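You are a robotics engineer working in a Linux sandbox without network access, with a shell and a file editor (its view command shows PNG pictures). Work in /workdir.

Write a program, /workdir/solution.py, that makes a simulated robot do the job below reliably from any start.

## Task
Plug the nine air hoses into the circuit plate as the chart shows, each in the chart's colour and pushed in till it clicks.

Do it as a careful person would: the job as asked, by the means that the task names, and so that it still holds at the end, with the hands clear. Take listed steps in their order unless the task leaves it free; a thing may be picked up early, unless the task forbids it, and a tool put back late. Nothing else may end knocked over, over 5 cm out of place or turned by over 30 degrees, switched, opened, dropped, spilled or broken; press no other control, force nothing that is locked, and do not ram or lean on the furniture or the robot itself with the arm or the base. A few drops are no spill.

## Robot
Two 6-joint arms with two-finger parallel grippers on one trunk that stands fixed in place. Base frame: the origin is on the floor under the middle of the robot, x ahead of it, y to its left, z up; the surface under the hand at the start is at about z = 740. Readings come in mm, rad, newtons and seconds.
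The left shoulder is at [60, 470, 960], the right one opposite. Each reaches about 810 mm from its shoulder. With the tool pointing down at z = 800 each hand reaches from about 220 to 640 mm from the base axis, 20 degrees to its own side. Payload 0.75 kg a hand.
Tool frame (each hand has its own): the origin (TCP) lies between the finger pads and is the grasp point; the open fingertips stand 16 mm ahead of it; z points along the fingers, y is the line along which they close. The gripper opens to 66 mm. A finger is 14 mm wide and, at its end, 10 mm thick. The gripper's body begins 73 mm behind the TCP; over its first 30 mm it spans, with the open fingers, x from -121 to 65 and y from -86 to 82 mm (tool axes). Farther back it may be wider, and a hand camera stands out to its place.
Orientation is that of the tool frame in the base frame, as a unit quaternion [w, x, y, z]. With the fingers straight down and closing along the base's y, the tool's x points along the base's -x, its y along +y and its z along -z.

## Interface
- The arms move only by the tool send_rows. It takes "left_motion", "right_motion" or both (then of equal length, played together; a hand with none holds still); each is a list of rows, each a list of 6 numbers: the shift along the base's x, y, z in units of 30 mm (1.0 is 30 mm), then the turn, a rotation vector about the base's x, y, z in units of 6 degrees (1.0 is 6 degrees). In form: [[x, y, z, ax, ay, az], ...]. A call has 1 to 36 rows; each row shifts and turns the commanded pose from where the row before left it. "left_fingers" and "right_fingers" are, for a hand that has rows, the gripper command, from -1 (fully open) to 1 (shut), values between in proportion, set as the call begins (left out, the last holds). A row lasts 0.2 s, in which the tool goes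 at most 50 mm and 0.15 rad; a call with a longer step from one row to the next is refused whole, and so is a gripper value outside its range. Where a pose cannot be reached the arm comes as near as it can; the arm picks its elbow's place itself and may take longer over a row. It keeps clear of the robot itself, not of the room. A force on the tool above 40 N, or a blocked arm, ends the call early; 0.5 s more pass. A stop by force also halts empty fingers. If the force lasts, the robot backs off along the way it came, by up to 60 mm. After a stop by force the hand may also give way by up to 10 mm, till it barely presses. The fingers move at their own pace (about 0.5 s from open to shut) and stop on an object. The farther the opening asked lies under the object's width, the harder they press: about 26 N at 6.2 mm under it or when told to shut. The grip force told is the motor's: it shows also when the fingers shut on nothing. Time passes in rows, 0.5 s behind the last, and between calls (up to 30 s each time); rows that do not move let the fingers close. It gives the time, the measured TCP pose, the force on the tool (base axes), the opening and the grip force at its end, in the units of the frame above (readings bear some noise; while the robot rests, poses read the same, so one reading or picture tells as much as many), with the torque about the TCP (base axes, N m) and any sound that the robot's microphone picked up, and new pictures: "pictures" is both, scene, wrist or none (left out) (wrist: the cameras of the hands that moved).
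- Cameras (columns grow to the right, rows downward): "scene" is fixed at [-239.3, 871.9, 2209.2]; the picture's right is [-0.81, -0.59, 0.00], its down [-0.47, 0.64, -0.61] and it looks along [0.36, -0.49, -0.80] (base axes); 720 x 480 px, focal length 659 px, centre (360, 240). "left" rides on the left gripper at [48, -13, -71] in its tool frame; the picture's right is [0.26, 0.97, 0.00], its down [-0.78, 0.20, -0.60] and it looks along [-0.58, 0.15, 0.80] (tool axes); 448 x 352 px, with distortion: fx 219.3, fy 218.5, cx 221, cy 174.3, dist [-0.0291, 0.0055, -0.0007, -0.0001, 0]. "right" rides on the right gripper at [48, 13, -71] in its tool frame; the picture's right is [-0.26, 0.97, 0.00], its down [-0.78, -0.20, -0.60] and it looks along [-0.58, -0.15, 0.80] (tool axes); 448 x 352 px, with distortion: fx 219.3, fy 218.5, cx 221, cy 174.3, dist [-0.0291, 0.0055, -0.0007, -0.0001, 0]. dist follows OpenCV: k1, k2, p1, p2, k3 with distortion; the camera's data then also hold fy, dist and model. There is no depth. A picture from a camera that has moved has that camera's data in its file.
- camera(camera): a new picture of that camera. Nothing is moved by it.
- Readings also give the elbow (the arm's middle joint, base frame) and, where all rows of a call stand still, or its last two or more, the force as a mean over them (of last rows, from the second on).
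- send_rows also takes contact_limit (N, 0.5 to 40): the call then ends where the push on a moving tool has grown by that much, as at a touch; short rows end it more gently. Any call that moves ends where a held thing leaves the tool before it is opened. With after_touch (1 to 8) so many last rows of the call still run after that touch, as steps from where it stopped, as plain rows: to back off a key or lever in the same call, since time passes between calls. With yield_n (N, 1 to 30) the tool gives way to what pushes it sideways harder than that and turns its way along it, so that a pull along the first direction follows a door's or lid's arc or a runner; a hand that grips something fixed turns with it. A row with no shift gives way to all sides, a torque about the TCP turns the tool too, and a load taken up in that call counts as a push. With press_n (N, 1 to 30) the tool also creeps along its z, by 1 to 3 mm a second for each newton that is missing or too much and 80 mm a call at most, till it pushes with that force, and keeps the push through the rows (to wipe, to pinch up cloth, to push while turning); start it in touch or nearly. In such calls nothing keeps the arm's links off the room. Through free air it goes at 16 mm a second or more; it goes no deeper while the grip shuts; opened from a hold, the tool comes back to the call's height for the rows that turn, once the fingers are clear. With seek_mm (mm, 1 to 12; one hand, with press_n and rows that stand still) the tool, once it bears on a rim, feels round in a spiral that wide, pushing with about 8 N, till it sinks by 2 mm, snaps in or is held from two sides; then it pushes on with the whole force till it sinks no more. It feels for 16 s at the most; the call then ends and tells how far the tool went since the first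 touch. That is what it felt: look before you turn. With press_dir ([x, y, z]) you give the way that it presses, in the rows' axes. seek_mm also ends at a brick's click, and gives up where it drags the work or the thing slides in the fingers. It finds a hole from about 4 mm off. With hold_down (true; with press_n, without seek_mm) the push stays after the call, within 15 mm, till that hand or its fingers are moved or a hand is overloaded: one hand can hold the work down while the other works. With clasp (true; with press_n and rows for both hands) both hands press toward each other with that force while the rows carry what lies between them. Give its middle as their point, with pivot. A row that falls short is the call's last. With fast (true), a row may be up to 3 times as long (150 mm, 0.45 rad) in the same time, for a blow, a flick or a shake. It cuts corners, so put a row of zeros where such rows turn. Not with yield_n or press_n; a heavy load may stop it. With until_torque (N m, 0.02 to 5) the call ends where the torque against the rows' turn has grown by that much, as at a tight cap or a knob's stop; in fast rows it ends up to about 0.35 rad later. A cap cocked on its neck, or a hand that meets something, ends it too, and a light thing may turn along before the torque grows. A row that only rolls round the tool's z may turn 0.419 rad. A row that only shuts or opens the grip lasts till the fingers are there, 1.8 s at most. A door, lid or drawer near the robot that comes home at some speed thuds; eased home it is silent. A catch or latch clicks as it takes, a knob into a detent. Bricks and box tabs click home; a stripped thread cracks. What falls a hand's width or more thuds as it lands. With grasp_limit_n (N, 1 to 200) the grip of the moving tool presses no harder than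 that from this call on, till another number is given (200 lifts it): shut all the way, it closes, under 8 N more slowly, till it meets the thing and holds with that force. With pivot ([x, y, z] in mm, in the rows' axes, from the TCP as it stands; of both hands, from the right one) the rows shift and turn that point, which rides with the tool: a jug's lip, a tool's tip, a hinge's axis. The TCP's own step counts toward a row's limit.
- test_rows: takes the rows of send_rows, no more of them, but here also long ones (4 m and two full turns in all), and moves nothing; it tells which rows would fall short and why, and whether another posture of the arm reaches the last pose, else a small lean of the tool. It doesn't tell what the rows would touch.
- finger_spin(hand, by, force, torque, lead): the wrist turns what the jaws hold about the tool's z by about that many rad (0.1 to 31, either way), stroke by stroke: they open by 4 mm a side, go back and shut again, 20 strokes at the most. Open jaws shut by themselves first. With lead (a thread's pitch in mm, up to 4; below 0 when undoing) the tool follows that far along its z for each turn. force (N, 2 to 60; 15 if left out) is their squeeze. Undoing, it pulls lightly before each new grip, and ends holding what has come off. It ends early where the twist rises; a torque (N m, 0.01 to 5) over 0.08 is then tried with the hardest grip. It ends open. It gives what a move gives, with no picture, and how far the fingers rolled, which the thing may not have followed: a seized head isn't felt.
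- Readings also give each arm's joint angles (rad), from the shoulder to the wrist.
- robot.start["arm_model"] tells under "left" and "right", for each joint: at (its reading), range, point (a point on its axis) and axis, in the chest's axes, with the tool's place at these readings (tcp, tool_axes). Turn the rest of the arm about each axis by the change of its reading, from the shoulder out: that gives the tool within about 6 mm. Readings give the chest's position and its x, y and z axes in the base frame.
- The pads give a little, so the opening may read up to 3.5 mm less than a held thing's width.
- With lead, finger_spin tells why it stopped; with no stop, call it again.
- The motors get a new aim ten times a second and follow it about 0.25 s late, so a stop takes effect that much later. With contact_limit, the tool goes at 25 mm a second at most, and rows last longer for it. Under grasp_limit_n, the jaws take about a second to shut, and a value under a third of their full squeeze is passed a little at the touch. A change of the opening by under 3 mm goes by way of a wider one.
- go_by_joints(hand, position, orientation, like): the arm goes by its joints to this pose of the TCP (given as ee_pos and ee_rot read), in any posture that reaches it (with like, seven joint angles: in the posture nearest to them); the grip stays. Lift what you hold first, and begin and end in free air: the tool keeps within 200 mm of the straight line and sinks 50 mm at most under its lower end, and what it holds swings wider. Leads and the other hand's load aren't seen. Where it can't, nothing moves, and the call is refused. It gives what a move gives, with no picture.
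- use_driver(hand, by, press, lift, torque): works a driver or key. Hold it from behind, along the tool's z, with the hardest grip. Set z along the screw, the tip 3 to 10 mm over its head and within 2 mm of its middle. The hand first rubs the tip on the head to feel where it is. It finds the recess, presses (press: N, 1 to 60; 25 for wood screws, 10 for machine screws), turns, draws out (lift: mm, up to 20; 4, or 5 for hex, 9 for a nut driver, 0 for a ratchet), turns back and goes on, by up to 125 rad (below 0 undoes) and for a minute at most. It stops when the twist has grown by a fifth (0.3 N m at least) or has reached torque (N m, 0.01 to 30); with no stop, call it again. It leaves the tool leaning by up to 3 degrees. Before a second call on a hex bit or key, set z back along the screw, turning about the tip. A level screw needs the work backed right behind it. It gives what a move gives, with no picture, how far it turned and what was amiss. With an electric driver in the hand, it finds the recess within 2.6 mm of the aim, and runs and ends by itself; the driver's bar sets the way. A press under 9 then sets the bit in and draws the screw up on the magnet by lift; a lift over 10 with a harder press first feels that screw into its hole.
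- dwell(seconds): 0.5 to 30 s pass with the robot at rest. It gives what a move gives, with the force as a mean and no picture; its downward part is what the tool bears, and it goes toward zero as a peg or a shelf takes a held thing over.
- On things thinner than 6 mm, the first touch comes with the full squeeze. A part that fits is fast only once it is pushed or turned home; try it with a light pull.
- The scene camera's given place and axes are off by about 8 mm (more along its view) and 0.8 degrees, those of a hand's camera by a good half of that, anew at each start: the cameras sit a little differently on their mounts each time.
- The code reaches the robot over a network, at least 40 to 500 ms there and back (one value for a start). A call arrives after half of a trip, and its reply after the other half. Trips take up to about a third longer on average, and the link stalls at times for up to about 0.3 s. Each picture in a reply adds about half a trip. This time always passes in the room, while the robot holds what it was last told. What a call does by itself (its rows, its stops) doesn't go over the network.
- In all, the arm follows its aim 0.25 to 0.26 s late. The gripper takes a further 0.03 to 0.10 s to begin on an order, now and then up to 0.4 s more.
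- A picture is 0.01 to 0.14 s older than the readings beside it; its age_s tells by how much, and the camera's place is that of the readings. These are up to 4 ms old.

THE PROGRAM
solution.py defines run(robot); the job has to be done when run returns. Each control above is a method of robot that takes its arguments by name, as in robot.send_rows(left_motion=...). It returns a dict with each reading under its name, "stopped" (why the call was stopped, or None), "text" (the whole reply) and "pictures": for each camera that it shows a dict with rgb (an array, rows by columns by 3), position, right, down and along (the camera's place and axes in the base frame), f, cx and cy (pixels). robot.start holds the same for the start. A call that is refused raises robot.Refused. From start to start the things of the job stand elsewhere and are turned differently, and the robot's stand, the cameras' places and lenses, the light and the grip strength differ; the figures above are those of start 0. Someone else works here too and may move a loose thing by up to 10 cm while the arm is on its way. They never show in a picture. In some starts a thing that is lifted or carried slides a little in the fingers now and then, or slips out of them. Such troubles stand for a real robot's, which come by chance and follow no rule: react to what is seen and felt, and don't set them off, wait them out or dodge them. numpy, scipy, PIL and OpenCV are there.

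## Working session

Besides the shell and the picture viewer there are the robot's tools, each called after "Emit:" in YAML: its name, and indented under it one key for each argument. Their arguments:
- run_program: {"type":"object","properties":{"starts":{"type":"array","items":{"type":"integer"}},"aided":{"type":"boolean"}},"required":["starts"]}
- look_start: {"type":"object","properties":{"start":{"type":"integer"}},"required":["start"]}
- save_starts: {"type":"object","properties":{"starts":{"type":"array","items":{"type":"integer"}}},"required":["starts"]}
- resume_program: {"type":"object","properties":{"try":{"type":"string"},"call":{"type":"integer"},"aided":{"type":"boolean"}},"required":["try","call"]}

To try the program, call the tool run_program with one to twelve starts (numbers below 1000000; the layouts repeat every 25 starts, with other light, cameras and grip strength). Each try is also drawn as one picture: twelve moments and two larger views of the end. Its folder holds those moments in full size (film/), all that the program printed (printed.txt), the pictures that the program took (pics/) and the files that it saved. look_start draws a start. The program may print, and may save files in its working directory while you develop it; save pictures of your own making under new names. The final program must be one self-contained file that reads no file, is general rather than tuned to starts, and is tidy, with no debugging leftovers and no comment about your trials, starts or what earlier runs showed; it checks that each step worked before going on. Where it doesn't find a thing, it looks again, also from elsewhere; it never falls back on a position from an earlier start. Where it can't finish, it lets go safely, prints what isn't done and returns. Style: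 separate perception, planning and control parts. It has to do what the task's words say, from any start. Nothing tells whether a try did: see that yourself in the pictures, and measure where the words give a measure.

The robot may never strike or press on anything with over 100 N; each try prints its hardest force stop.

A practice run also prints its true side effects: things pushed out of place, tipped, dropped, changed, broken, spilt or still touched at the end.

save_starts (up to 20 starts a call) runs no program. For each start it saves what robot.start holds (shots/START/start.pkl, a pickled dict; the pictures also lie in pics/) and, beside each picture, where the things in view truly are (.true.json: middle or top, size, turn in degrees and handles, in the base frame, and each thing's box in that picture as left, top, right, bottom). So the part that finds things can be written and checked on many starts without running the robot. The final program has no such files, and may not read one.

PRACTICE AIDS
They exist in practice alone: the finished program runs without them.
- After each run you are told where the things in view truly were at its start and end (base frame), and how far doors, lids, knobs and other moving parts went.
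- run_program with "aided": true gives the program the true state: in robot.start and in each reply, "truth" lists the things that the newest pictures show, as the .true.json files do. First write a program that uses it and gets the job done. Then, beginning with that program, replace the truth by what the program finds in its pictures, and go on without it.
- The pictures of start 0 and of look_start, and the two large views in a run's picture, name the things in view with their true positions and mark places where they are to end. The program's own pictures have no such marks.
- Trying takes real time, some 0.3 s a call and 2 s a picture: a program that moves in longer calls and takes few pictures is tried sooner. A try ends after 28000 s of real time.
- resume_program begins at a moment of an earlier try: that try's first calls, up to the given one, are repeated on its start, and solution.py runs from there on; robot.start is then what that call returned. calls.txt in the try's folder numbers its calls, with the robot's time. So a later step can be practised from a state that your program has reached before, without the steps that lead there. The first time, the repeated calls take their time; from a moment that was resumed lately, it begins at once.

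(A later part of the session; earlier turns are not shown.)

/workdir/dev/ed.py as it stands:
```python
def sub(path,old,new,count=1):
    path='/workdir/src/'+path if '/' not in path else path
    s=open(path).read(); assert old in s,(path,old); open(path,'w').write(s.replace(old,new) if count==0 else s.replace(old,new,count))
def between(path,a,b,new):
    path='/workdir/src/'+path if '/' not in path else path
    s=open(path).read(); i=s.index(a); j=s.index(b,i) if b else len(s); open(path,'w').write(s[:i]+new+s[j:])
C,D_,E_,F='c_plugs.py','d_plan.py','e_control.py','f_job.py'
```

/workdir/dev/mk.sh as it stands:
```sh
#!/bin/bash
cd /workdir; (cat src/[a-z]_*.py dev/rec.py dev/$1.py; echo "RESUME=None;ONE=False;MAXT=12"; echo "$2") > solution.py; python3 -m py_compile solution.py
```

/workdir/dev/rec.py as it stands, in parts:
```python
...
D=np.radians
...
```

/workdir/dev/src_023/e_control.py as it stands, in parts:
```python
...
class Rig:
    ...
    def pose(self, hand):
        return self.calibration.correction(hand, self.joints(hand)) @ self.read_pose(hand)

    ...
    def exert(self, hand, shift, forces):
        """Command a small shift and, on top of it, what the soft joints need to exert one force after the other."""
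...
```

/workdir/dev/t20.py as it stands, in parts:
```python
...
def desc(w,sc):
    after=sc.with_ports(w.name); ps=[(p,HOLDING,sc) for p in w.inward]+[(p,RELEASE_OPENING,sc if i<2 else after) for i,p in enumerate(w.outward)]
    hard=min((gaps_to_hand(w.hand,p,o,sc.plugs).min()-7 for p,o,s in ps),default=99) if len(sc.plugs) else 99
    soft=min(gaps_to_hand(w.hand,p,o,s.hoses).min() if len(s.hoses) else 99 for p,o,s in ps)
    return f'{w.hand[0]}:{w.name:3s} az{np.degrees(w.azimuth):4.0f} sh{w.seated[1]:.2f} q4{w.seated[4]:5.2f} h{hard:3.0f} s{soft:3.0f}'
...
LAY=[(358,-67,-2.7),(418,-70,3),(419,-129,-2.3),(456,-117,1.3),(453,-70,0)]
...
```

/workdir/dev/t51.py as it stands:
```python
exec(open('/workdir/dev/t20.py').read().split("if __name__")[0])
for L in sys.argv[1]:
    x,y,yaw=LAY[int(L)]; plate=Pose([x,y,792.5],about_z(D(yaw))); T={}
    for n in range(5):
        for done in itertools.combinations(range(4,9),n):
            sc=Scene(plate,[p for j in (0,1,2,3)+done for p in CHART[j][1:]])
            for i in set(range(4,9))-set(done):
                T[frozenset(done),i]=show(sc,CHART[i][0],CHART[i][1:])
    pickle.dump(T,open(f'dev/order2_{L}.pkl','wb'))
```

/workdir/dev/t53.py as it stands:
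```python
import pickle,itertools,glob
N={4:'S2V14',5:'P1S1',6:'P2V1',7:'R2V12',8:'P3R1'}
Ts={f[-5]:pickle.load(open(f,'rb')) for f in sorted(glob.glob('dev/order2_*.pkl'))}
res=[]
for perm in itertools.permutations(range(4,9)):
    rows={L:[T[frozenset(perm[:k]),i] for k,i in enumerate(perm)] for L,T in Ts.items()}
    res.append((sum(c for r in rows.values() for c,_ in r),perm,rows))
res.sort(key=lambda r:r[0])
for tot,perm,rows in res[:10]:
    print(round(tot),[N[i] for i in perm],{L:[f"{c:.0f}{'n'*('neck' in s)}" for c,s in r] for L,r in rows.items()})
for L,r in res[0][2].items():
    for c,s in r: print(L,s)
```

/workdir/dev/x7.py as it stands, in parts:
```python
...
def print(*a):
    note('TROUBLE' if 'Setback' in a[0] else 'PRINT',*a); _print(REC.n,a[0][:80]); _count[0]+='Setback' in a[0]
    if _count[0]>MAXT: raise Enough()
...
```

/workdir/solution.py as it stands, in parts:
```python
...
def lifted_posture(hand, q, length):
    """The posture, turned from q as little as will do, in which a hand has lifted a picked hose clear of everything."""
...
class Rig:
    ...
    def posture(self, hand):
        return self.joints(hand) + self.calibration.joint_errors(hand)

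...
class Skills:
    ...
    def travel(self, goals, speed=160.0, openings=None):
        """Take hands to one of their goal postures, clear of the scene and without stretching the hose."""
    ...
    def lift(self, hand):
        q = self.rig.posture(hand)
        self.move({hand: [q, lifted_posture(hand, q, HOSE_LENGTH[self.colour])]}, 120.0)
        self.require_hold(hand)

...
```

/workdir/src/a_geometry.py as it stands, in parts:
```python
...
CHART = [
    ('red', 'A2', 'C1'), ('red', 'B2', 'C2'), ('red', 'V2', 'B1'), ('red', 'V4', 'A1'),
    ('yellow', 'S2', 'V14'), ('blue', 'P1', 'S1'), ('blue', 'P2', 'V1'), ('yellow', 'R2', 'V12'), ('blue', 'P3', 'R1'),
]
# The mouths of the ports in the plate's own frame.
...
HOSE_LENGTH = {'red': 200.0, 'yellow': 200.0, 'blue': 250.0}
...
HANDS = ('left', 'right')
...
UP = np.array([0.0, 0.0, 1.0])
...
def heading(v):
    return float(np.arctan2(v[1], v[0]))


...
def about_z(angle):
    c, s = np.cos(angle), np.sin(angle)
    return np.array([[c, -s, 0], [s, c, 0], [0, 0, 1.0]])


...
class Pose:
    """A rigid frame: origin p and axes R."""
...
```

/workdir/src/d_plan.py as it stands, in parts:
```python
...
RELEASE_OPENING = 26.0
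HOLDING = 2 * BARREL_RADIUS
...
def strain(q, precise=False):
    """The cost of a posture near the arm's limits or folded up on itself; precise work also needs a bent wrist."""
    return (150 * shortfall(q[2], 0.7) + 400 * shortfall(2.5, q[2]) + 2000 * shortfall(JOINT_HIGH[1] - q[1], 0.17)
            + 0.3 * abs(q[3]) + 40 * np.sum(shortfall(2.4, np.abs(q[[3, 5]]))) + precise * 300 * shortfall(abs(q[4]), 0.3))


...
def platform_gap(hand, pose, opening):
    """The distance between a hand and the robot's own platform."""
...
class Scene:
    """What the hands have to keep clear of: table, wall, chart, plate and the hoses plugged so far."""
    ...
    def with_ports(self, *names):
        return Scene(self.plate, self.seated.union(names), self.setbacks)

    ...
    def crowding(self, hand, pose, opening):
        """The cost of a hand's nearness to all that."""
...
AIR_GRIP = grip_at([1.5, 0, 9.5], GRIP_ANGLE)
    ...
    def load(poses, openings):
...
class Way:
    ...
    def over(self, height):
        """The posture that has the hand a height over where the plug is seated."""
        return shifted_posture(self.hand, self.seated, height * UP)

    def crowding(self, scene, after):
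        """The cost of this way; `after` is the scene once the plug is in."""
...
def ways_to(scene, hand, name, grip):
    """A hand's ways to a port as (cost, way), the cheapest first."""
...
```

```bash
cd /workdir && for i in $(seq 56); do [ -f dev/order2_0.pkl ] && break; sleep 10; done; python3 dev/t53.py
```

```text
219 ['R2V12', 'P3R1', 'P2V1', 'S2V14', 'P1S1'] {'0': ['4', '5', '9', '8', '131n'], '2': ['38n', '4', '6', '9', '5']}
246 ['S2V14', 'P1S1', 'P2V1', 'R2V12', 'P3R1'] {'0': ['5', '4', '26n', '46n', '52n'], '2': ['5', '3', '21', '52n', '32n']}
289 ['R2V12', 'P2V1', 'S2V14', 'P3R1', 'P1S1'] {'0': ['4', '6', '8', '52n', '131n'], '2': ['38n', '5', '9', '31n', '5']}
289 ['R2V12', 'P2V1', 'P3R1', 'S2V14', 'P1S1'] {'0': ['4', '6', '52n', '8', '131n'], '2': ['38n', '5', '31n', '9', '5']}
291 ['R2V12', 'P2V1', 'S2V14', 'P1S1', 'P3R1'] {'0': ['4', '6', '8', '131n', '52n'], '2': ['38n', '5', '9', '5', '32n']}
294 ['S2V14', 'P1S1', 'R2V12', 'P2V1', 'P3R1'] {'0': ['5', '4', '28n', '97n', '52n'], '2': ['5', '3', '44n', '24', '32n']}
304 ['R2V12', 'S2V14', 'P1S1', 'P2V1', 'P3R1'] {'0': ['4', '5', '44', '97n', '52n'], '2': ['38n', '5', '3', '24', '32n']}
304 ['S2V14', 'R2V12', 'P1S1', 'P2V1', 'P3R1'] {'0': ['5', '4', '44', '97n', '52n'], '2': ['5', '38n', '3', '24', '32n']}
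338 ['S2V14', 'P2V1', 'R2V12', 'P3R1', 'P1S1'] {'0': ['5', '7', '46n', '52n', '131n'], '2': ['5', '5', '51n', '31n', '5']}
339 ['S2V14', 'P2V1', 'R2V12', 'P1S1', 'P3R1'] {'0': ['5', '7', '46n', '131n', '52n'], '2': ['5', '5', '51n', '5', '32n']}
0    4 r:R2  az 130 sh0.75 q4 1.37 h 58 s 40 | l:V12 az -32 sh0.96 q4 0.58 h 15 s 12 | wait [-32.  58. 100.] az-70 t3.5
0    5 l:P3  az -92 sh0.77 q4-0.45 h 27 s 13 | r:R1  az 123 sh0.67 q4 1.31 h 19 s 29 | wait [  62. -110.  150.] az110 t4.2
0    9 r:V1  az -20 sh0.79 q4 1.21 h 13 s  6 | l:P2  az -85 sh0.66 q4-0.40 h 24 s 10 | wait [ 54.  36. 150.] az-110 t3.6
0    8 l:V14 az -48 sh0.62 q4-0.33 h 31 s  5 | r:S2  az  -5 sh1.06 q4 1.23 h 46 s 25 | wait [ 32. -58. 150.] az110 t3.5
0  131 l:P1  az -78 sh0.58 q4-0.41 h 12 s -9 | l:S1  az -85 sh0.47 q4-0.63 h 12 s 18 | wait [-32. -58. 125.] az70 t10.8 neck 11 [-50. -87. 108.] az-25
2   38 r:V12 az  32 sh0.43 q4-0.55 h 29 s 20 | r:R2  az 130 sh0.86 q4 1.55 h 46 s 37 | wait [-32.  58. 100.] az-70 t2.4 neck 19 [-38.  65.  68.] az25
2    4 r:R1  az 123 sh0.79 q4 1.48 h 19 s 29 | l:P3  az -40 sh1.02 q4 0.51 h 62 s 41 | wait [-62. 110. 125.] az-70 t3.3
2    6 l:V1  az -40 sh0.97 q4 0.38 h 16 s 22 | r:P2  az -20 sh0.66 q4 1.12 h 10 s 20 | wait [  2. -66. 150.] az110 t4.0
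2    9 l:V14 az -40 sh0.83 q4-0.28 h 29 s  7 | r:S2  az -20 sh1.06 q4 1.34 h 49 s 31 | wait [ 32. -58. 150.] az110 t3.6
2    5 r:P1  az -12 sh0.70 q4 1.08 h 10 s -0 | l:S1  az -55 sh0.58 q4-0.35 h 14 s 19 | wait [ -2. 126. 100.] az-70 t7.1
```

```bash
cd /workdir && export OMP_NUM_THREADS=1 OPENBLAS_NUM_THREADS=1 && python3 - <<'EOF'
import pickle
T=pickle.load(open('dev/order2_0.pkl','rb'))
N={4:'S2V14',5:'P1S1',6:'P2V1',7:'R2V12',8:'P3R1'}
for (d,i),(c,s) in T.items():
    if i in (5,4) and (7 in d or len(d)==0): print(N[i],[N[j] for j in d],'\n     ',s)
EOF
```

```text
S2V14 [] 
         5 r:V14 az   2 sh0.79 q4 0.93 h 17 s 10 | l:S2  az -55 sh0.48 q4-0.48 h 60 s 41 | wait [ -0.  67. 100.] az-90 t4.8
P1S1 [] 
         4 r:P1  az  85 sh0.53 q4-0.55 h 31 s 22 | l:S1  az -85 sh0.47 q4-0.63 h 73 s 42 | wait [  0.  97. 175.] az-90 t3.8
S2V14 ['R2V12'] 
         5 r:V14 az   2 sh0.79 q4 0.93 h 17 s 10 | l:S2  az -55 sh0.48 q4-0.48 h 60 s 41 | wait [ -0.  67. 100.] az-90 t4.9
P1S1 ['R2V12'] 
        23 l:P1  az -85 sh0.59 q4-0.48 h 78 s 46 | l:S1  az -85 sh0.47 q4-0.63 h 73 s 42 | wait [-32. -58. 125.] az70 t8.0 neck 4 [-50. -87. 108.] az-115
P1S1 ['S2V14', 'R2V12'] 
        44 r:P1  az  78 sh0.51 q4-0.50 h 17 s -3 | l:S1  az -85 sh0.47 q4-0.63 h 12 s 18 | wait [  0.  97. 175.] az-90 t9.3
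S2V14 ['P1S1', 'R2V12'] 
       128 l:V14 az-100 sh0.75 q4 0.77 h 21 s-12 | l:S2  az-100 sh0.59 q4 0.80 h 12 s  4 | wait [-34. -57. 100.] az50 t6.1 neck 41 [  0. -50.  88.] az-115
S2V14 ['P2V1', 'R2V12'] 
         8 l:V14 az -48 sh0.62 q4-0.33 h 31 s  5 | r:S2  az  -5 sh1.06 q4 1.23 h 46 s 25 | wait [ 32. -58. 150.] az110 t3.2
P1S1 ['P2V1', 'R2V12'] 
        30 l:P1  az -85 sh0.59 q4-0.48 h 24 s  8 | l:S1  az -85 sh0.47 q4-0.63 h 73 s 42 | wait [-32. -58. 125.] az70 t8.2 neck 11 [-50. -87. 108.] az-25
S2V14 ['P3R1', 'R2V12'] 
         5 r:V14 az  -5 sh0.85 q4 1.06 h 18 s 11 | l:S2  az -55 sh0.48 q4-0.48 h 60 s 41 | wait [ 0. 97. 75.] az-90 t3.8
P1S1 ['P3R1', 'R2V12'] 
        23 l:P1  az -85 sh0.59 q4-0.48 h 66 s 46 | l:S1  az -85 sh0.47 q4-0.63 h 73 s 42 | wait [-32. -58. 125.] az70 t10.7 neck 4 [-50. -87. 108.] az-115
P1S1 ['S2V14', 'P2V1', 'R2V12'] 
       131 l:P1  az -78 sh0.58 q4-0.41 h 12 s -9 | l:S1  az -85 sh0.47 q4-0.63 h 12 s 18 | wait [-32. -58. 125.] az70 t8.7 neck 11 [-50. -87. 108.] az-25
P1S1 ['P3R1', 'S2V14', 'R2V12'] 
       124 l:P1  az -78 sh0.58 q4-0.41 h 12 s -9 | l:S1  az -85 sh0.47 q4-0.63 h 12 s 18 | wait [-32. -58. 125.] az70 t9.2 neck 4 [-50. -87. 108.] az-115
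S2V14 ['P1S1', 'P2V1', 'R2V12'] 
       160 l:V14 az-100 sh0.75 q4 0.77 h 21 s-12 | l:S2  az-100 sh0.59 q4 0.80 h 12 s  4 | wait [ 32. -58. 125.] az110 t8.0 neck 49 [  0. -50.  88.] az-115
S2V14 ['P3R1', 'P1S1', 'R2V12'] 
       130 l:V14 az-100 sh0.75 q4 0.77 h 21 s-12 | l:S2  az-100 sh0.59 q4 0.80 h 12 s  4 | wait [-36. -55. 100.] az30 t6.0 neck 41 [  0. -50.  88.] az-115
S2V14 ['P3R1', 'P2V1', 'R2V12'] 
         8 l:V14 az -48 sh0.62 q4-0.33 h 31 s  5 | r:S2  az  -5 sh1.06 q4 1.23 h 46 s 25 | wait [ 32. -58. 150.] az110 t3.5
P1S1 ['P3R1', 'P2V1', 'R2V12'] 
        30 l:P1  az -85 sh0.59 q4-0.48 h 24 s  8 | l:S1  az -85 sh0.47 q4-0.63 h 73 s 42 | wait [-32. -58. 125.] az70 t11.9 neck 11 [-50. -87. 108.] az-25
P1S1 ['P3R1', 'S2V14', 'P2V1', 'R2V12'] 
       131 l:P1  az -78 sh0.58 q4-0.41 h 12 s -9 | l:S1  az -85 sh0.47 q4-0.63 h 12 s 18 | wait [-32. -58. 125.] az70 t10.8 neck 11 [-50. -87. 108.] az-25
S2V14 ['P3R1', 'P1S1', 'P2V1', 'R2V12'] 
       160 l:V14 az-100 sh0.75 q4 0.77 h 21 s-12 | l:S2  az-100 sh0.59 q4 0.80 h 12 s  4 | wait [ 32. -58. 125.] az110 t9.3 neck 49 [  0. -50.  88.] az-115
```

```bash
cd /workdir && export OMP_NUM_THREADS=1 OPENBLAS_NUM_THREADS=1 && cat > dev/t54.py <<'EOF'
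exec(open('/workdir/dev/t20.py').read().split("if __name__")[0])
x,y,yaw=LAY[int(sys.argv[1])]; plate=Pose([x,y,792.5],about_z(D(yaw)))
sc=Scene(plate,[p for j in sys.argv[2] for p in CHART[int(j)][1:]]+sys.argv[4:])
for hand in HANDS:
    name=sys.argv[3]
    for c,w in sorted(ways_to(sc,hand,name,AIR_GRIP),key=lambda p:p[1].azimuth):
        if c<400: print(f'{c:5.0f}',desc(w,sc),f'strain {strain(w.seated,True):.0f} {strain(w.over(25),True):.0f} plat {platform_gap(hand,w.inward[0],HOLDING):.0f}', np.round([sc.crowding(hand,p,HOLDING) for p in w.inward]),np.round([sc.with_ports(name).crowding(hand,p,RELEASE_OPENING) for p in w.outward]),w.seated)
EOF
python3 dev/t54.py 0 01237864 P1
```

```text
  311 l:P1  az-108 sh0.69 q4 0.76 h 10 s-18 strain 0 0 plat 49 [108.  69.  10.] [116.  85.  64.  18.   0.] [ 0.86  0.69  1.73  1.47  0.76 -2.19]
  248 l:P1  az-100 sh0.65 q4-0.66 h 10 s-18 strain 0 0 plat 39 [92. 54.  7.] [100.  69.  37.  13.   0.] [ 0.9   0.65  1.81 -1.5  -0.66  0.89]
  199 l:P1  az -92 sh0.62 q4-0.56 h  8 s-16 strain 0 0 plat 29 [91. 35.  5.] [101.  36.  14.   4.   0.] [ 0.93  0.62  1.88 -1.29 -0.56  0.79]
  147 l:P1  az -85 sh0.59 q4-0.48 h 11 s-15 strain 0 0 plat 19 [80. 14.  2.] [88. 11.  5.  0.  0.] [ 0.98  0.59  1.93 -1.02 -0.48  0.65]
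  103 l:P1  az -78 sh0.58 q4-0.41 h 12 s -9 strain 0 0 plat 11 [44.  1.  0.] [52.  1.  1.  0.  0.] [ 1.03  0.58  1.97 -0.69 -0.41  0.46]
  108 l:P1  az -70 sh0.57 q4-0.37 h 16 s -4 strain 0 0 plat 10 [20.  0.  0.] [28.  0.  0.  0.  0.] [ 1.09  0.57  1.99 -0.3  -0.37  0.2 ]
  171 l:P1  az -63 sh0.57 q4-0.36 h 19 s  2 strain 0 0 plat 10 [7. 0. 1.] [15.  0.  0.  0.  0.] [ 1.15  0.57  2.    0.13 -0.36 -0.09]
  216 l:P1  az -55 sh0.57 q4-0.39 h 16 s  6 strain 0 0 plat 10 [3. 0. 1.] [11.  9.  2.  0.  0.] [ 1.21  0.57  1.98  0.54 -0.39 -0.36]
  276 l:P1  az -48 sh0.59 q4-0.45 h 14 s  6 strain 0 0 plat 8 [9. 0. 1.] [17. 69.  2.  0.  0.] [ 1.26  0.59  1.95  0.9  -0.45 -0.58]
  383 l:P1  az -40 sh0.61 q4-0.52 h 12 s  5 strain 0 0 plat -0 [78.  0.  1.] [ 86. 113.   2.   0.   0.] [ 1.31  0.61  1.9   1.19 -0.52 -0.74]
```

```bash
cd /workdir && for i in $(seq 56); do [ -f dev/order2_1.pkl -a -f dev/order2_3.pkl ] && break; sleep 10; done; python3 dev/t53.py
```

```text
280 ['R2V12', 'P3R1', 'P2V1', 'S2V14', 'P1S1'] {'0': ['4', '5', '9', '8', '131n'], '2': ['38n', '4', '6', '9', '5'], '3': ['38n', '4', '5', '9', '5']}
372 ['S2V14', 'P1S1', 'P2V1', 'R2V12', 'P3R1'] {'0': ['5', '4', '26n', '46n', '52n'], '2': ['5', '3', '21', '52n', '32n'], '3': ['5', '3', '24n', '62n', '32n']}
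377 ['R2V12', 'P2V1', 'P3R1', 'S2V14', 'P1S1'] {'0': ['4', '6', '52n', '8', '131n'], '2': ['38n', '5', '31n', '9', '5'], '3': ['38n', '5', '31n', '9', '5']}
377 ['R2V12', 'P2V1', 'S2V14', 'P3R1', 'P1S1'] {'0': ['4', '6', '8', '52n', '131n'], '2': ['38n', '5', '9', '31n', '5'], '3': ['38n', '5', '9', '31n', '5']}
379 ['R2V12', 'P2V1', 'S2V14', 'P1S1', 'P3R1'] {'0': ['4', '6', '8', '131n', '52n'], '2': ['38n', '5', '9', '5', '32n'], '3': ['38n', '5', '9', '5', '32n']}
410 ['R2V12', 'S2V14', 'P1S1', 'P2V1', 'P3R1'] {'0': ['4', '5', '44', '97n', '52n'], '2': ['38n', '5', '3', '24', '32n'], '3': ['38n', '5', '3', '28n', '32n']}
411 ['S2V14', 'R2V12', 'P1S1', 'P2V1', 'P3R1'] {'0': ['5', '4', '44', '97n', '52n'], '2': ['5', '38n', '3', '24', '32n'], '3': ['5', '38n', '3', '28n', '32n']}
412 ['S2V14', 'P1S1', 'R2V12', 'P2V1', 'P3R1'] {'0': ['5', '4', '28n', '97n', '52n'], '2': ['5', '3', '44n', '24', '32n'], '3': ['5', '3', '49n', '28n', '32n']}
417 ['R2V12', 'P3R1', 'S2V14', 'P2V1', 'P1S1'] {'0': ['4', '5', '5', '140', '131n'], '2': ['38n', '4', '5', '12', '5'], '3': ['38n', '4', '5', '14', '5']}
434 ['R2V12', 'S2V14', 'P2V1', 'P3R1', 'P1S1'] {'0': ['4', '5', '72', '52n', '131n'], '2': ['38n', '5', '6', '31n', '5'], '3': ['38n', '5', '6', '31n', '5']}
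0    4 r:R2  az 130 sh0.75 q4 1.37 h 58 s 40 | l:V12 az -32 sh0.96 q4 0.58 h 15 s 12 | wait [-32.  58. 100.] az-70 t3.5
0    5 l:P3  az -92 sh0.77 q4-0.45 h 27 s 13 | r:R1  az 123 sh0.67 q4 1.31 h 19 s 29 | wait [  62. -110.  150.] az110 t4.2
0    9 r:V1  az -20 sh0.79 q4 1.21 h 13 s  6 | l:P2  az -85 sh0.66 q4-0.40 h 24 s 10 | wait [ 54.  36. 150.] az-110 t3.6
0    8 l:V14 az -48 sh0.62 q4-0.33 h 31 s  5 | r:S2  az  -5 sh1.06 q4 1.23 h 46 s 25 | wait [ 32. -58. 150.] az110 t3.5
0  131 l:P1  az -78 sh0.58 q4-0.41 h 12 s -9 | l:S1  az -85 sh0.47 q4-0.63 h 12 s 18 | wait [-32. -58. 125.] az70 t10.8 neck 11 [-50. -87. 108.] az-25
2   38 r:V12 az  32 sh0.43 q4-0.55 h 29 s 20 | r:R2  az 130 sh0.86 q4 1.55 h 46 s 37 | wait [-32.  58. 100.] az-70 t2.4 neck 19 [-38.  65.  68.] az25
2    4 r:R1  az 123 sh0.79 q4 1.48 h 19 s 29 | l:P3  az -40 sh1.02 q4 0.51 h 62 s 41 | wait [-62. 110. 125.] az-70 t3.3
2    6 l:V1  az -40 sh0.97 q4 0.38 h 16 s 22 | r:P2  az -20 sh0.66 q4 1.12 h 10 s 20 | wait [  2. -66. 150.] az110 t4.0
2    9 l:V14 az -40 sh0.83 q4-0.28 h 29 s  7 | r:S2  az -20 sh1.06 q4 1.34 h 49 s 31 | wait [ 32. -58. 150.] az110 t3.6
2    5 r:P1  az -12 sh0.70 q4 1.08 h 10 s -0 | l:S1  az -55 sh0.58 q4-0.35 h 14 s 19 | wait [ -2. 126. 100.] az-70 t7.1
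3   38 r:V12 az  32 sh0.50 q4-0.46 h 28 s 21 | r:R2  az 130 sh1.02 q4 1.66 h 47 s 38 | wait [-32.  58. 100.] az-70 t2.2 neck 19 [-65.  38.  68.] az55
3    4 l:P3  az -48 sh1.00 q4 0.32 h 58 s 60 | r:R1  az 130 sh1.00 q4 1.70 h 18 s 28 | wait [  62. -110.  125.] az110 t4.2
3    5 l:V1  az -40 sh1.00 q4 0.33 h 17 s 19 | r:P2  az -20 sh0.70 q4 1.10 h 10 s 20 | wait [  2. -66. 150.] az110 t9.1
3    9 l:V14 az -32 sh0.87 q4 0.36 h 28 s  8 | r:S2  az -12 sh1.05 q4 1.20 h 48 s 29 | wait [ 32. -58. 150.] az110 t5.9
3    5 r:P1  az -12 sh0.74 q4 1.05 h 11 s  0 | l:S1  az -48 sh0.60 q4-0.34 h 15 s 20 | wait [  2. 126. 100.] az-110 t13.5
```

```bash
cd /workdir && pkill -f t51.py; cat > /tmp/e4.py <<'EOF'
exec(open('dev/ed.py').read())
sub('a_geometry.py',"""    ('yellow', 'S2', 'V14'), ('blue', 'P1', 'S1'), ('blue', 'P2', 'V1'), ('yellow', 'R2', 'V12'), ('blue', 'P3', 'R1'),
""","""    ('yellow', 'R2', 'V12'), ('blue', 'P3', 'R1'), ('blue', 'P2', 'V1'), ('yellow', 'S2', 'V14'), ('blue', 'P1', 'S1'),
""")
sub(F,"""        q = self.rig.posture(hand)
        self.travel({hand: [lifted_posture(hand, q, HOSE_LENGTH[self.colour])]})
""","""        self.travel({hand: [lifted_posture(hand, self.rig.posture(hand), HOSE_LENGTH[self.colour])]})
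""")
EOF
python3 /tmp/e4.py; dev/mk.sh x7 "MAXT=8"; python3 -m pyflakes solution.py 2>&1 | head; cat dev/lg.sh
```

```text
python3.13: No module named pyflakes
#!/bin/bash
# brief log
grep -E "${2:-TROUBLE|SEATED|Traceback|Error|stopped|reach|heard.: .(pop|thud)|real}" /workdir/runs/$1/log.txt | cut -c1-${3:-170}
```

Emit:
run_program:
  starts: [76,79,77]

```text
start 76: the program ran to its end; ended at 119 s after 59 calls; force stops 0; side effects: air red3 a is still touched; air red3 b is still touched; air red3 a does not stay where it was left; picture: runs/024_start76/film.png
truly, at the start (base frame, mm): air hose middle [479.0, 370.0, 743.0]; hose plug middle [339.0, 410.0, 747.0], turned -106.0 degrees; hose plug middle [618.0, 329.0, 747.0], turned -106.0 degrees; air hose middle [520.0, 197.0, 743.0]; hose plug middle [375.0, 193.0, 747.0], turned -88.0 degrees; hose plug middle [665.0, 201.0, 747.0], turned -88.0 degrees; air hose middle [461.0, 281.0, 743.0]; hose plug middle [316.0, 273.0, 747.0], turned -87.0 degrees; hose plug middle [607.0, 289.0, 747.0], turned -87.0 degrees; air hose middle [429.0, 245.0, 743.0]; hose plug middle [309.0, 242.0, 747.0], turned -89.0 degrees; hose plug middle [549.0, 248.0, 747.0], turned -89.0 degrees; air hose middle [348.0, 234.0, 745.0]; hose plug middle [235.0, 210.0, 747.0], turned -92.0 degrees; hose plug middle [443.0, 304.0, 748.0], turned -42.0 degrees; air hose middle [364.0, -321.0, 743.0]
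truly, at the end (base frame, mm): air hose middle [479.0, 370.0, 743.0]; hose plug middle [339.0, 410.0, 747.0], turned -106.0 degrees; hose plug middle [618.0, 329.0, 747.0], turned -106.0 degrees; air hose middle [520.0, 197.0, 743.0]; hose plug middle [375.0, 193.0, 747.0], turned -88.0 degrees; hose plug middle [665.0, 201.0, 747.0], turned -88.0 degrees; air hose middle [461.0, 281.0, 743.0]; hose plug middle [316.0, 273.0, 747.0], turned -87.0 degrees; hose plug middle [607.0, 289.0, 747.0], turned -87.0 degrees; air hose middle [429.0, 245.0, 743.0]; hose plug middle [309.0, 242.0, 747.0], turned -89.0 degrees; hose plug middle [549.0, 248.0, 747.0], turned -89.0 degrees; air hose middle [348.0, 234.0, 745.0]; hose plug middle [235.0, 210.0, 747.0], turned -92.0 degrees; hose plug middle [443.0, 304.0, 748.0], turned -42.0 degrees; hose plug middle [477.0, -372.0, 747.0], turned -94.0 degrees
008, in plug_in
    if self.seat(hand, port):
       ~~~~~~~~~^^^^^^^^^^^^
  File "solution.py", line 2023, in seat
    if self.push_home(hand, port):
       ~~~~~~~~~~~~~~^^^^^^^^^^^^
  File "solution.py", line 2040, in push_home
    self.work(hand, -2.0, -force, stuck)
    ~~~~~~~~~^^^^^^^^^^^^^^^^^^^^^^^^^^^
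  File "solution.py", line 2031, in work
    sways = 6.0 * np.array([(-1, 0, 0), (1, 0, 0), (0, -1, 0), (0, 1, 0)] * stuck + [(0, 0, 0)])
                           ~~~~~~~~~~~~~~~~~~~~~~~~~~~~~~~~~~~~~~~~~~~~~~~^~~~~~~
TypeError: can't multiply sequence by non-int of type 'numpy.bool'

start 79: the program ran to its end; ended at 113 s after 56 calls; force stops 0; side effects: air red3 a is still touched; air red3 b is still touched; picture: runs/024_start79/film.png
truly, at the start (base frame, mm): air hose middle [574.0, 323.0, 743.0]; hose plug middle [434.0, 361.0, 747.0], turned -105.0 degrees; hose plug middle [714.0, 285.0, 747.0], turned -105.0 degrees; air hose middle [456.0, 305.0, 743.0]; hose plug middle [316.0, 347.0, 747.0], turned -107.0 degrees; hose plug middle [595.0, 263.0, 747.0], turned -107.0 degrees; air hose middle [458.0, 214.0, 743.0]; hose plug middle [313.0, 216.0, 747.0], turned -91.0 degrees; hose plug middle [604.0, 212.0, 747.0], turned -91.0 degrees; air hose middle [565.0, 165.0, 743.0]; hose plug middle [446.0, 152.0, 747.0], turned -83.0 degrees; hose plug middle [685.0, 179.0, 747.0], turned -83.0 degrees; air hose middle [444.0, 134.0, 743.0]; hose plug middle [324.0, 124.0, 747.0], turned -85.0 degrees; hose plug middle [564.0, 144.0, 747.0], turned -85.0 degrees; air hose middle [479.0, -399.0, 743.0]
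truly, at the end (base frame, mm): air hose middle [574.0, 323.0, 743.0]; hose plug middle [434.0, 361.0, 747.0], turned -105.0 degrees; hose plug middle [714.0, 285.0, 747.0], turned -105.0 degrees; air hose middle [456.0, 305.0, 743.0]; hose plug middle [316.0, 347.0, 747.0], turned -107.0 degrees; hose plug middle [595.0, 263.0, 747.0], turned -107.0 degrees; air hose middle [458.0, 214.0, 743.0]; hose plug middle [313.0, 216.0, 747.0], turned -91.0 degrees; hose plug middle [604.0, 212.0, 747.0], turned -91.0 degrees; air hose middle [565.0, 165.0, 743.0]; hose plug middle [446.0, 152.0, 747.0], turned -83.0 degrees; air hose middle [444.0, 134.0, 743.0]; hose plug middle [324.0, 124.0, 747.0], turned -85.0 degrees; hose plug middle [564.0, 144.0, 747.0], turned -85.0 degrees; air hose middle [479.0, -399.0, 743.0]; hose plug middle [359.0, -395.0, 747.0], turned -92.0 degrees
008, in plug_in
    if self.seat(hand, port):
       ~~~~~~~~~^^^^^^^^^^^^
  File "solution.py", line 2023, in seat
    if self.push_home(hand, port):
       ~~~~~~~~~~~~~~^^^^^^^^^^^^
  File "solution.py", line 2040, in push_home
    self.work(hand, -2.0, -force, stuck)
    ~~~~~~~~~^^^^^^^^^^^^^^^^^^^^^^^^^^^
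  File "solution.py", line 2031, in work
    sways = 6.0 * np.array([(-1, 0, 0), (1, 0, 0), (0, -1, 0), (0, 1, 0)] * stuck + [(0, 0, 0)])
                           ~~~~~~~~~~~~~~~~~~~~~~~~~~~~~~~~~~~~~~~~~~~~~~~^~~~~~~
TypeError: can't multiply sequence by non-int of type 'numpy.bool'

start 77: the program ran to its end; ended at 129 s after 63 calls; force stops 0; side effects: air red4 a is still touched; air red4 b is still touched; air red4 a does not stay where it was left; picture: runs/024_start77/film.png
truly, at the start (base frame, mm): air hose middle [492.0, 298.0, 743.0]; hose plug middle [347.0, 286.0, 747.0], turned -86.0 degrees; hose plug middle [637.0, 310.0, 747.0], turned -85.0 degrees; air hose middle [412.0, 274.0, 750.0]; hose plug middle [275.0, 311.0, 747.0], turned -94.0 degrees; hose plug middle [528.0, 194.0, 750.0], turned -135.0 degrees; air hose middle [423.0, 258.0, 743.0]; hose plug middle [278.0, 256.0, 747.0], turned -89.0 degrees; hose plug middle [568.0, 260.0, 747.0], turned -89.0 degrees; air hose middle [380.0, 217.0, 743.0]; hose plug middle [259.0, 216.0, 747.0], turned -90.0 degrees; hose plug middle [500.0, 215.0, 747.0], turned -90.0 degrees; air hose middle [420.0, 170.0, 743.0]; hose plug middle [300.0, 167.0, 747.0], turned -88.0 degrees; hose plug middle [540.0, 171.0, 747.0], turned -90.0 degrees; air hose middle [533.0, -331.0, 748.0]
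truly, at the end (base frame, mm): air hose middle [492.0, 298.0, 743.0]; hose plug middle [347.0, 286.0, 747.0], turned -86.0 degrees; hose plug middle [637.0, 310.0, 747.0], turned -85.0 degrees; air hose middle [412.0, 274.0, 750.0]; hose plug middle [275.0, 311.0, 747.0], turned -94.0 degrees; hose plug middle [528.0, 194.0, 750.0], turned -135.0 degrees; air hose middle [423.0, 258.0, 743.0]; hose plug middle [278.0, 256.0, 747.0], turned -89.0 degrees; hose plug middle [568.0, 260.0, 747.0], turned -89.0 degrees; air hose middle [380.0, 217.0, 743.0]; hose plug middle [500.0, 215.0, 747.0], turned -90.0 degrees; air hose middle [420.0, 170.0, 743.0]; hose plug middle [540.0, 171.0, 747.0], turned -90.0 degrees; air hose middle [533.0, -331.0, 748.0]; air hose middle [534.0, -345.0, 743.0]; hose plug middle [418.0, -376.0, 747.0], turned -77.0 degrees
008, in plug_in
    if self.seat(hand, port):
       ~~~~~~~~~^^^^^^^^^^^^
  File "solution.py", line 2023, in seat
    if self.push_home(hand, port):
       ~~~~~~~~~~~~~~^^^^^^^^^^^^
  File "solution.py", line 2040, in push_home
    self.work(hand, -2.0, -force, stuck)
    ~~~~~~~~~^^^^^^^^^^^^^^^^^^^^^^^^^^^
  File "solution.py", line 2031, in work
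    sways = 6.0 * np.array([(-1, 0, 0), (1, 0, 0), (0, -1, 0), (0, 1, 0)] * stuck + [(0, 0, 0)])
                           ~~~~~~~~~~~~~~~~~~~~~~~~~~~~~~~~~~~~~~~~~~~~~~~^~~~~~~
TypeError: can't multiply sequence by non-int of type 'numpy.bool'
```

```bash
cd /workdir && cat > /tmp/e5.py <<'EOF'
exec(open('dev/ed.py').read())
sub(F,"""        sways = 6.0 * np.array([(-1, 0, 0), (1, 0, 0), (0, -1, 0), (0, 1, 0)] * stuck + [(0, 0, 0)])
        self.rig.exert(hand, shift * UP, force * UP + sways @ about_z(heading(self.rig.pose(hand).R[:, 2])).T)
""","""        ahead, aside, _ = about_z(heading(self.rig.pose(hand).R[:, 2])).T
        sways = [-ahead, ahead, -aside, aside] if stuck else []
        self.rig.exert(hand, shift * UP, [force * UP + 6.0 * sway for sway in sways] + [force * UP])
""")
EOF
python3 /tmp/e5.py; dev/mk.sh x7 "MAXT=8"
```

```text
(no output)
```

Emit:
run_program:
  starts: [76,79,77]

```text
start 76: the program ran to its end; ended at 1188 s after 621 calls; force stops 0; side effects: none; picture: runs/025_start76/film.png
truly, at the start (base frame, mm): air hose middle [479.0, 370.0, 743.0]; hose plug middle [339.0, 410.0, 747.0], turned -106.0 degrees; hose plug middle [618.0, 329.0, 747.0], turned -106.0 degrees; air hose middle [520.0, 197.0, 743.0]; hose plug middle [375.0, 193.0, 747.0], turned -88.0 degrees; hose plug middle [665.0, 201.0, 747.0], turned -88.0 degrees; air hose middle [461.0, 281.0, 743.0]; hose plug middle [316.0, 273.0, 747.0], turned -87.0 degrees; hose plug middle [607.0, 289.0, 747.0], turned -87.0 degrees; air hose middle [429.0, 245.0, 743.0]; hose plug middle [309.0, 242.0, 747.0], turned -89.0 degrees; hose plug middle [549.0, 248.0, 747.0], turned -89.0 degrees; air hose middle [348.0, 234.0, 745.0]; hose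 plug middle [235.0, 210.0, 747.0], turned -92.0 degrees; hose plug middle [443.0, 304.0, 748.0], turned -42.0 degrees; air hose middle [364.0, -321.0, 743.0]
truly, at the end (base frame, mm): air hose middle [305.0, -93.0, 845.0]; hose plug middle [360.0, -69.0, 805.0], turned -78.0 degrees; hose plug middle [293.0, -69.0, 805.0], turned -2.0 degrees; air hose middle [305.0, 8.0, 876.0]; hose plug middle [292.0, -27.0, 806.0], turned -139.0 degrees; hose plug middle [293.0, 64.0, 805.0], turned -2.0 degrees; air hose middle [333.0, -181.0, 862.0]; hose plug middle [400.0, -242.0, 805.0], turned 4.0 degrees; hose plug middle [293.0, -111.0, 805.0], turned 6.0 degrees; air hose middle [396.0, -170.0, 871.0]; hose plug middle [400.0, -198.0, 805.0], turned 27.0 degrees; hose plug middle [375.0, -134.0, 805.0], turned 63.0 degrees; air hose middle [362.0, 12.0, 851.0]; hose plug middle [338.0, 62.0, 805.0], turned 68.0 degrees; hose plug middle [375.0, -6.0, 805.0], turned -136.0 degrees; air hose middle [453.0, -100.0, 852.0]
621 All nine hoses are plugged in.

start 79: the program ran to its end; ended at 1279 s after 699 calls; force stops 0; side effects: none; picture: runs/025_start79/film.png
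truly, at the start (base frame, mm): air hose middle [574.0, 323.0, 743.0]; hose plug middle [434.0, 361.0, 747.0], turned -105.0 degrees; hose plug middle [714.0, 285.0, 747.0], turned -105.0 degrees; air hose middle [456.0, 305.0, 743.0]; hose plug middle [316.0, 347.0, 747.0], turned -107.0 degrees; hose plug middle [595.0, 263.0, 747.0], turned -107.0 degrees; air hose middle [458.0, 214.0, 743.0]; hose plug middle [313.0, 216.0, 747.0], turned -91.0 degrees; hose plug middle [604.0, 212.0, 747.0], turned -91.0 degrees; air hose middle [565.0, 165.0, 743.0]; hose plug middle [446.0, 152.0, 747.0], turned -83.0 degrees; hose plug middle [685.0, 179.0, 747.0], turned -83.0 degrees; air hose middle [444.0, 134.0, 743.0]; hose plug middle [324.0, 124.0, 747.0], turned -85.0 degrees; hose plug middle [564.0, 144.0, 747.0], turned -85.0 degrees; air hose middle [479.0, -399.0, 743.0]
truly, at the end (base frame, mm): air hose middle [360.0, -40.0, 879.0]; hose plug middle [342.0, 13.0, 805.0], turned -147.0 degrees; hose plug middle [342.0, -78.0, 806.0], turned 113.0 degrees; air hose middle [386.0, -142.0, 875.0]; hose plug middle [342.0, -120.0, 805.0], turned -104.0 degrees; hose plug middle [411.0, -120.0, 805.0], turned 56.0 degrees; air hose middle [395.0, -236.0, 868.0]; hose plug middle [448.0, -291.0, 805.0], turned -70.0 degrees; hose plug middle [343.0, -163.0, 805.0], turned 47.0 degrees; air hose middle [405.0, -222.0, 834.0]; hose plug middle [424.0, -185.0, 806.0], turned 124.0 degrees; hose plug middle [448.0, -248.0, 806.0], turned -132.0 degrees; air hose middle [395.0, -33.0, 866.0]; hose plug middle [387.0, 14.0, 805.0], turned -131.0 degrees; hose plug middle [425.0, -55.0, 805.0], turned 19.0 degrees; air hose middle [473.0, -160.0, 869.0]
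588 Setback: the plug is not where it was
604 Setback: the plug is not where it was
622 Setback: the plug is not where it was
699 All nine hoses are plugged in.

start 77: the program ran to its end; ended at 1215 s after 699 calls; force stops 16, the hardest at 44 N; side effects: none; picture: runs/025_start77/film.png
truly, at the start (base frame, mm): air hose middle [492.0, 298.0, 743.0]; hose plug middle [347.0, 286.0, 747.0], turned -86.0 degrees; hose plug middle [637.0, 310.0, 747.0], turned -85.0 degrees; air hose middle [412.0, 274.0, 750.0]; hose plug middle [275.0, 311.0, 747.0], turned -94.0 degrees; hose plug middle [528.0, 194.0, 750.0], turned -135.0 degrees; air hose middle [423.0, 258.0, 743.0]; hose plug middle [278.0, 256.0, 747.0], turned -89.0 degrees; hose plug middle [568.0, 260.0, 747.0], turned -89.0 degrees; air hose middle [380.0, 217.0, 743.0]; hose plug middle [259.0, 216.0, 747.0], turned -90.0 degrees; hose plug middle [500.0, 215.0, 747.0], turned -90.0 degrees; air hose middle [420.0, 170.0, 743.0]; hose plug middle [300.0, 167.0, 747.0], turned -88.0 degrees; hose plug middle [540.0, 171.0, 747.0], turned -90.0 degrees; air hose middle [533.0, -331.0, 748.0]
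truly, at the end (base frame, mm): air hose middle [492.0, 298.0, 743.0]; hose plug middle [347.0, 286.0, 747.0], turned -86.0 degrees; hose plug middle [637.0, 310.0, 747.0], turned -85.0 degrees; air hose middle [412.0, 274.0, 750.0]; hose plug middle [275.0, 311.0, 747.0], turned -94.0 degrees; hose plug middle [528.0, 194.0, 750.0], turned -135.0 degrees; air hose middle [423.0, 258.0, 743.0]; hose plug middle [278.0, 256.0, 747.0], turned -89.0 degrees; hose plug middle [568.0, 260.0, 747.0], turned -89.0 degrees; air hose middle [380.0, 217.0, 743.0]; hose plug middle [259.0, 216.0, 747.0], turned -90.0 degrees; hose plug middle [500.0, 215.0, 747.0], turned -90.0 degrees; air hose middle [420.0, 170.0, 743.0]; hose plug middle [300.0, 167.0, 747.0], turned -88.0 degrees; hose plug middle [540.0, 171.0, 747.0], turned -90.0 degrees; air hose middle [534.0, -308.0, 743.0]
89 Setback: a move has failed: stopped in row 16 (right hand): the held thing left 
307 Setback: the fingers have missed the plug
363 Setback: the fingers have missed the plug
420 Setback: the fingers have missed the plug
475 Setback: the fingers have missed the plug
532 Setback: the fingers have missed the plug
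587 Setback: the fingers have missed the plug
644 Setback: the fingers have missed the plug
699 Setback: the fingers have missed the plug
```

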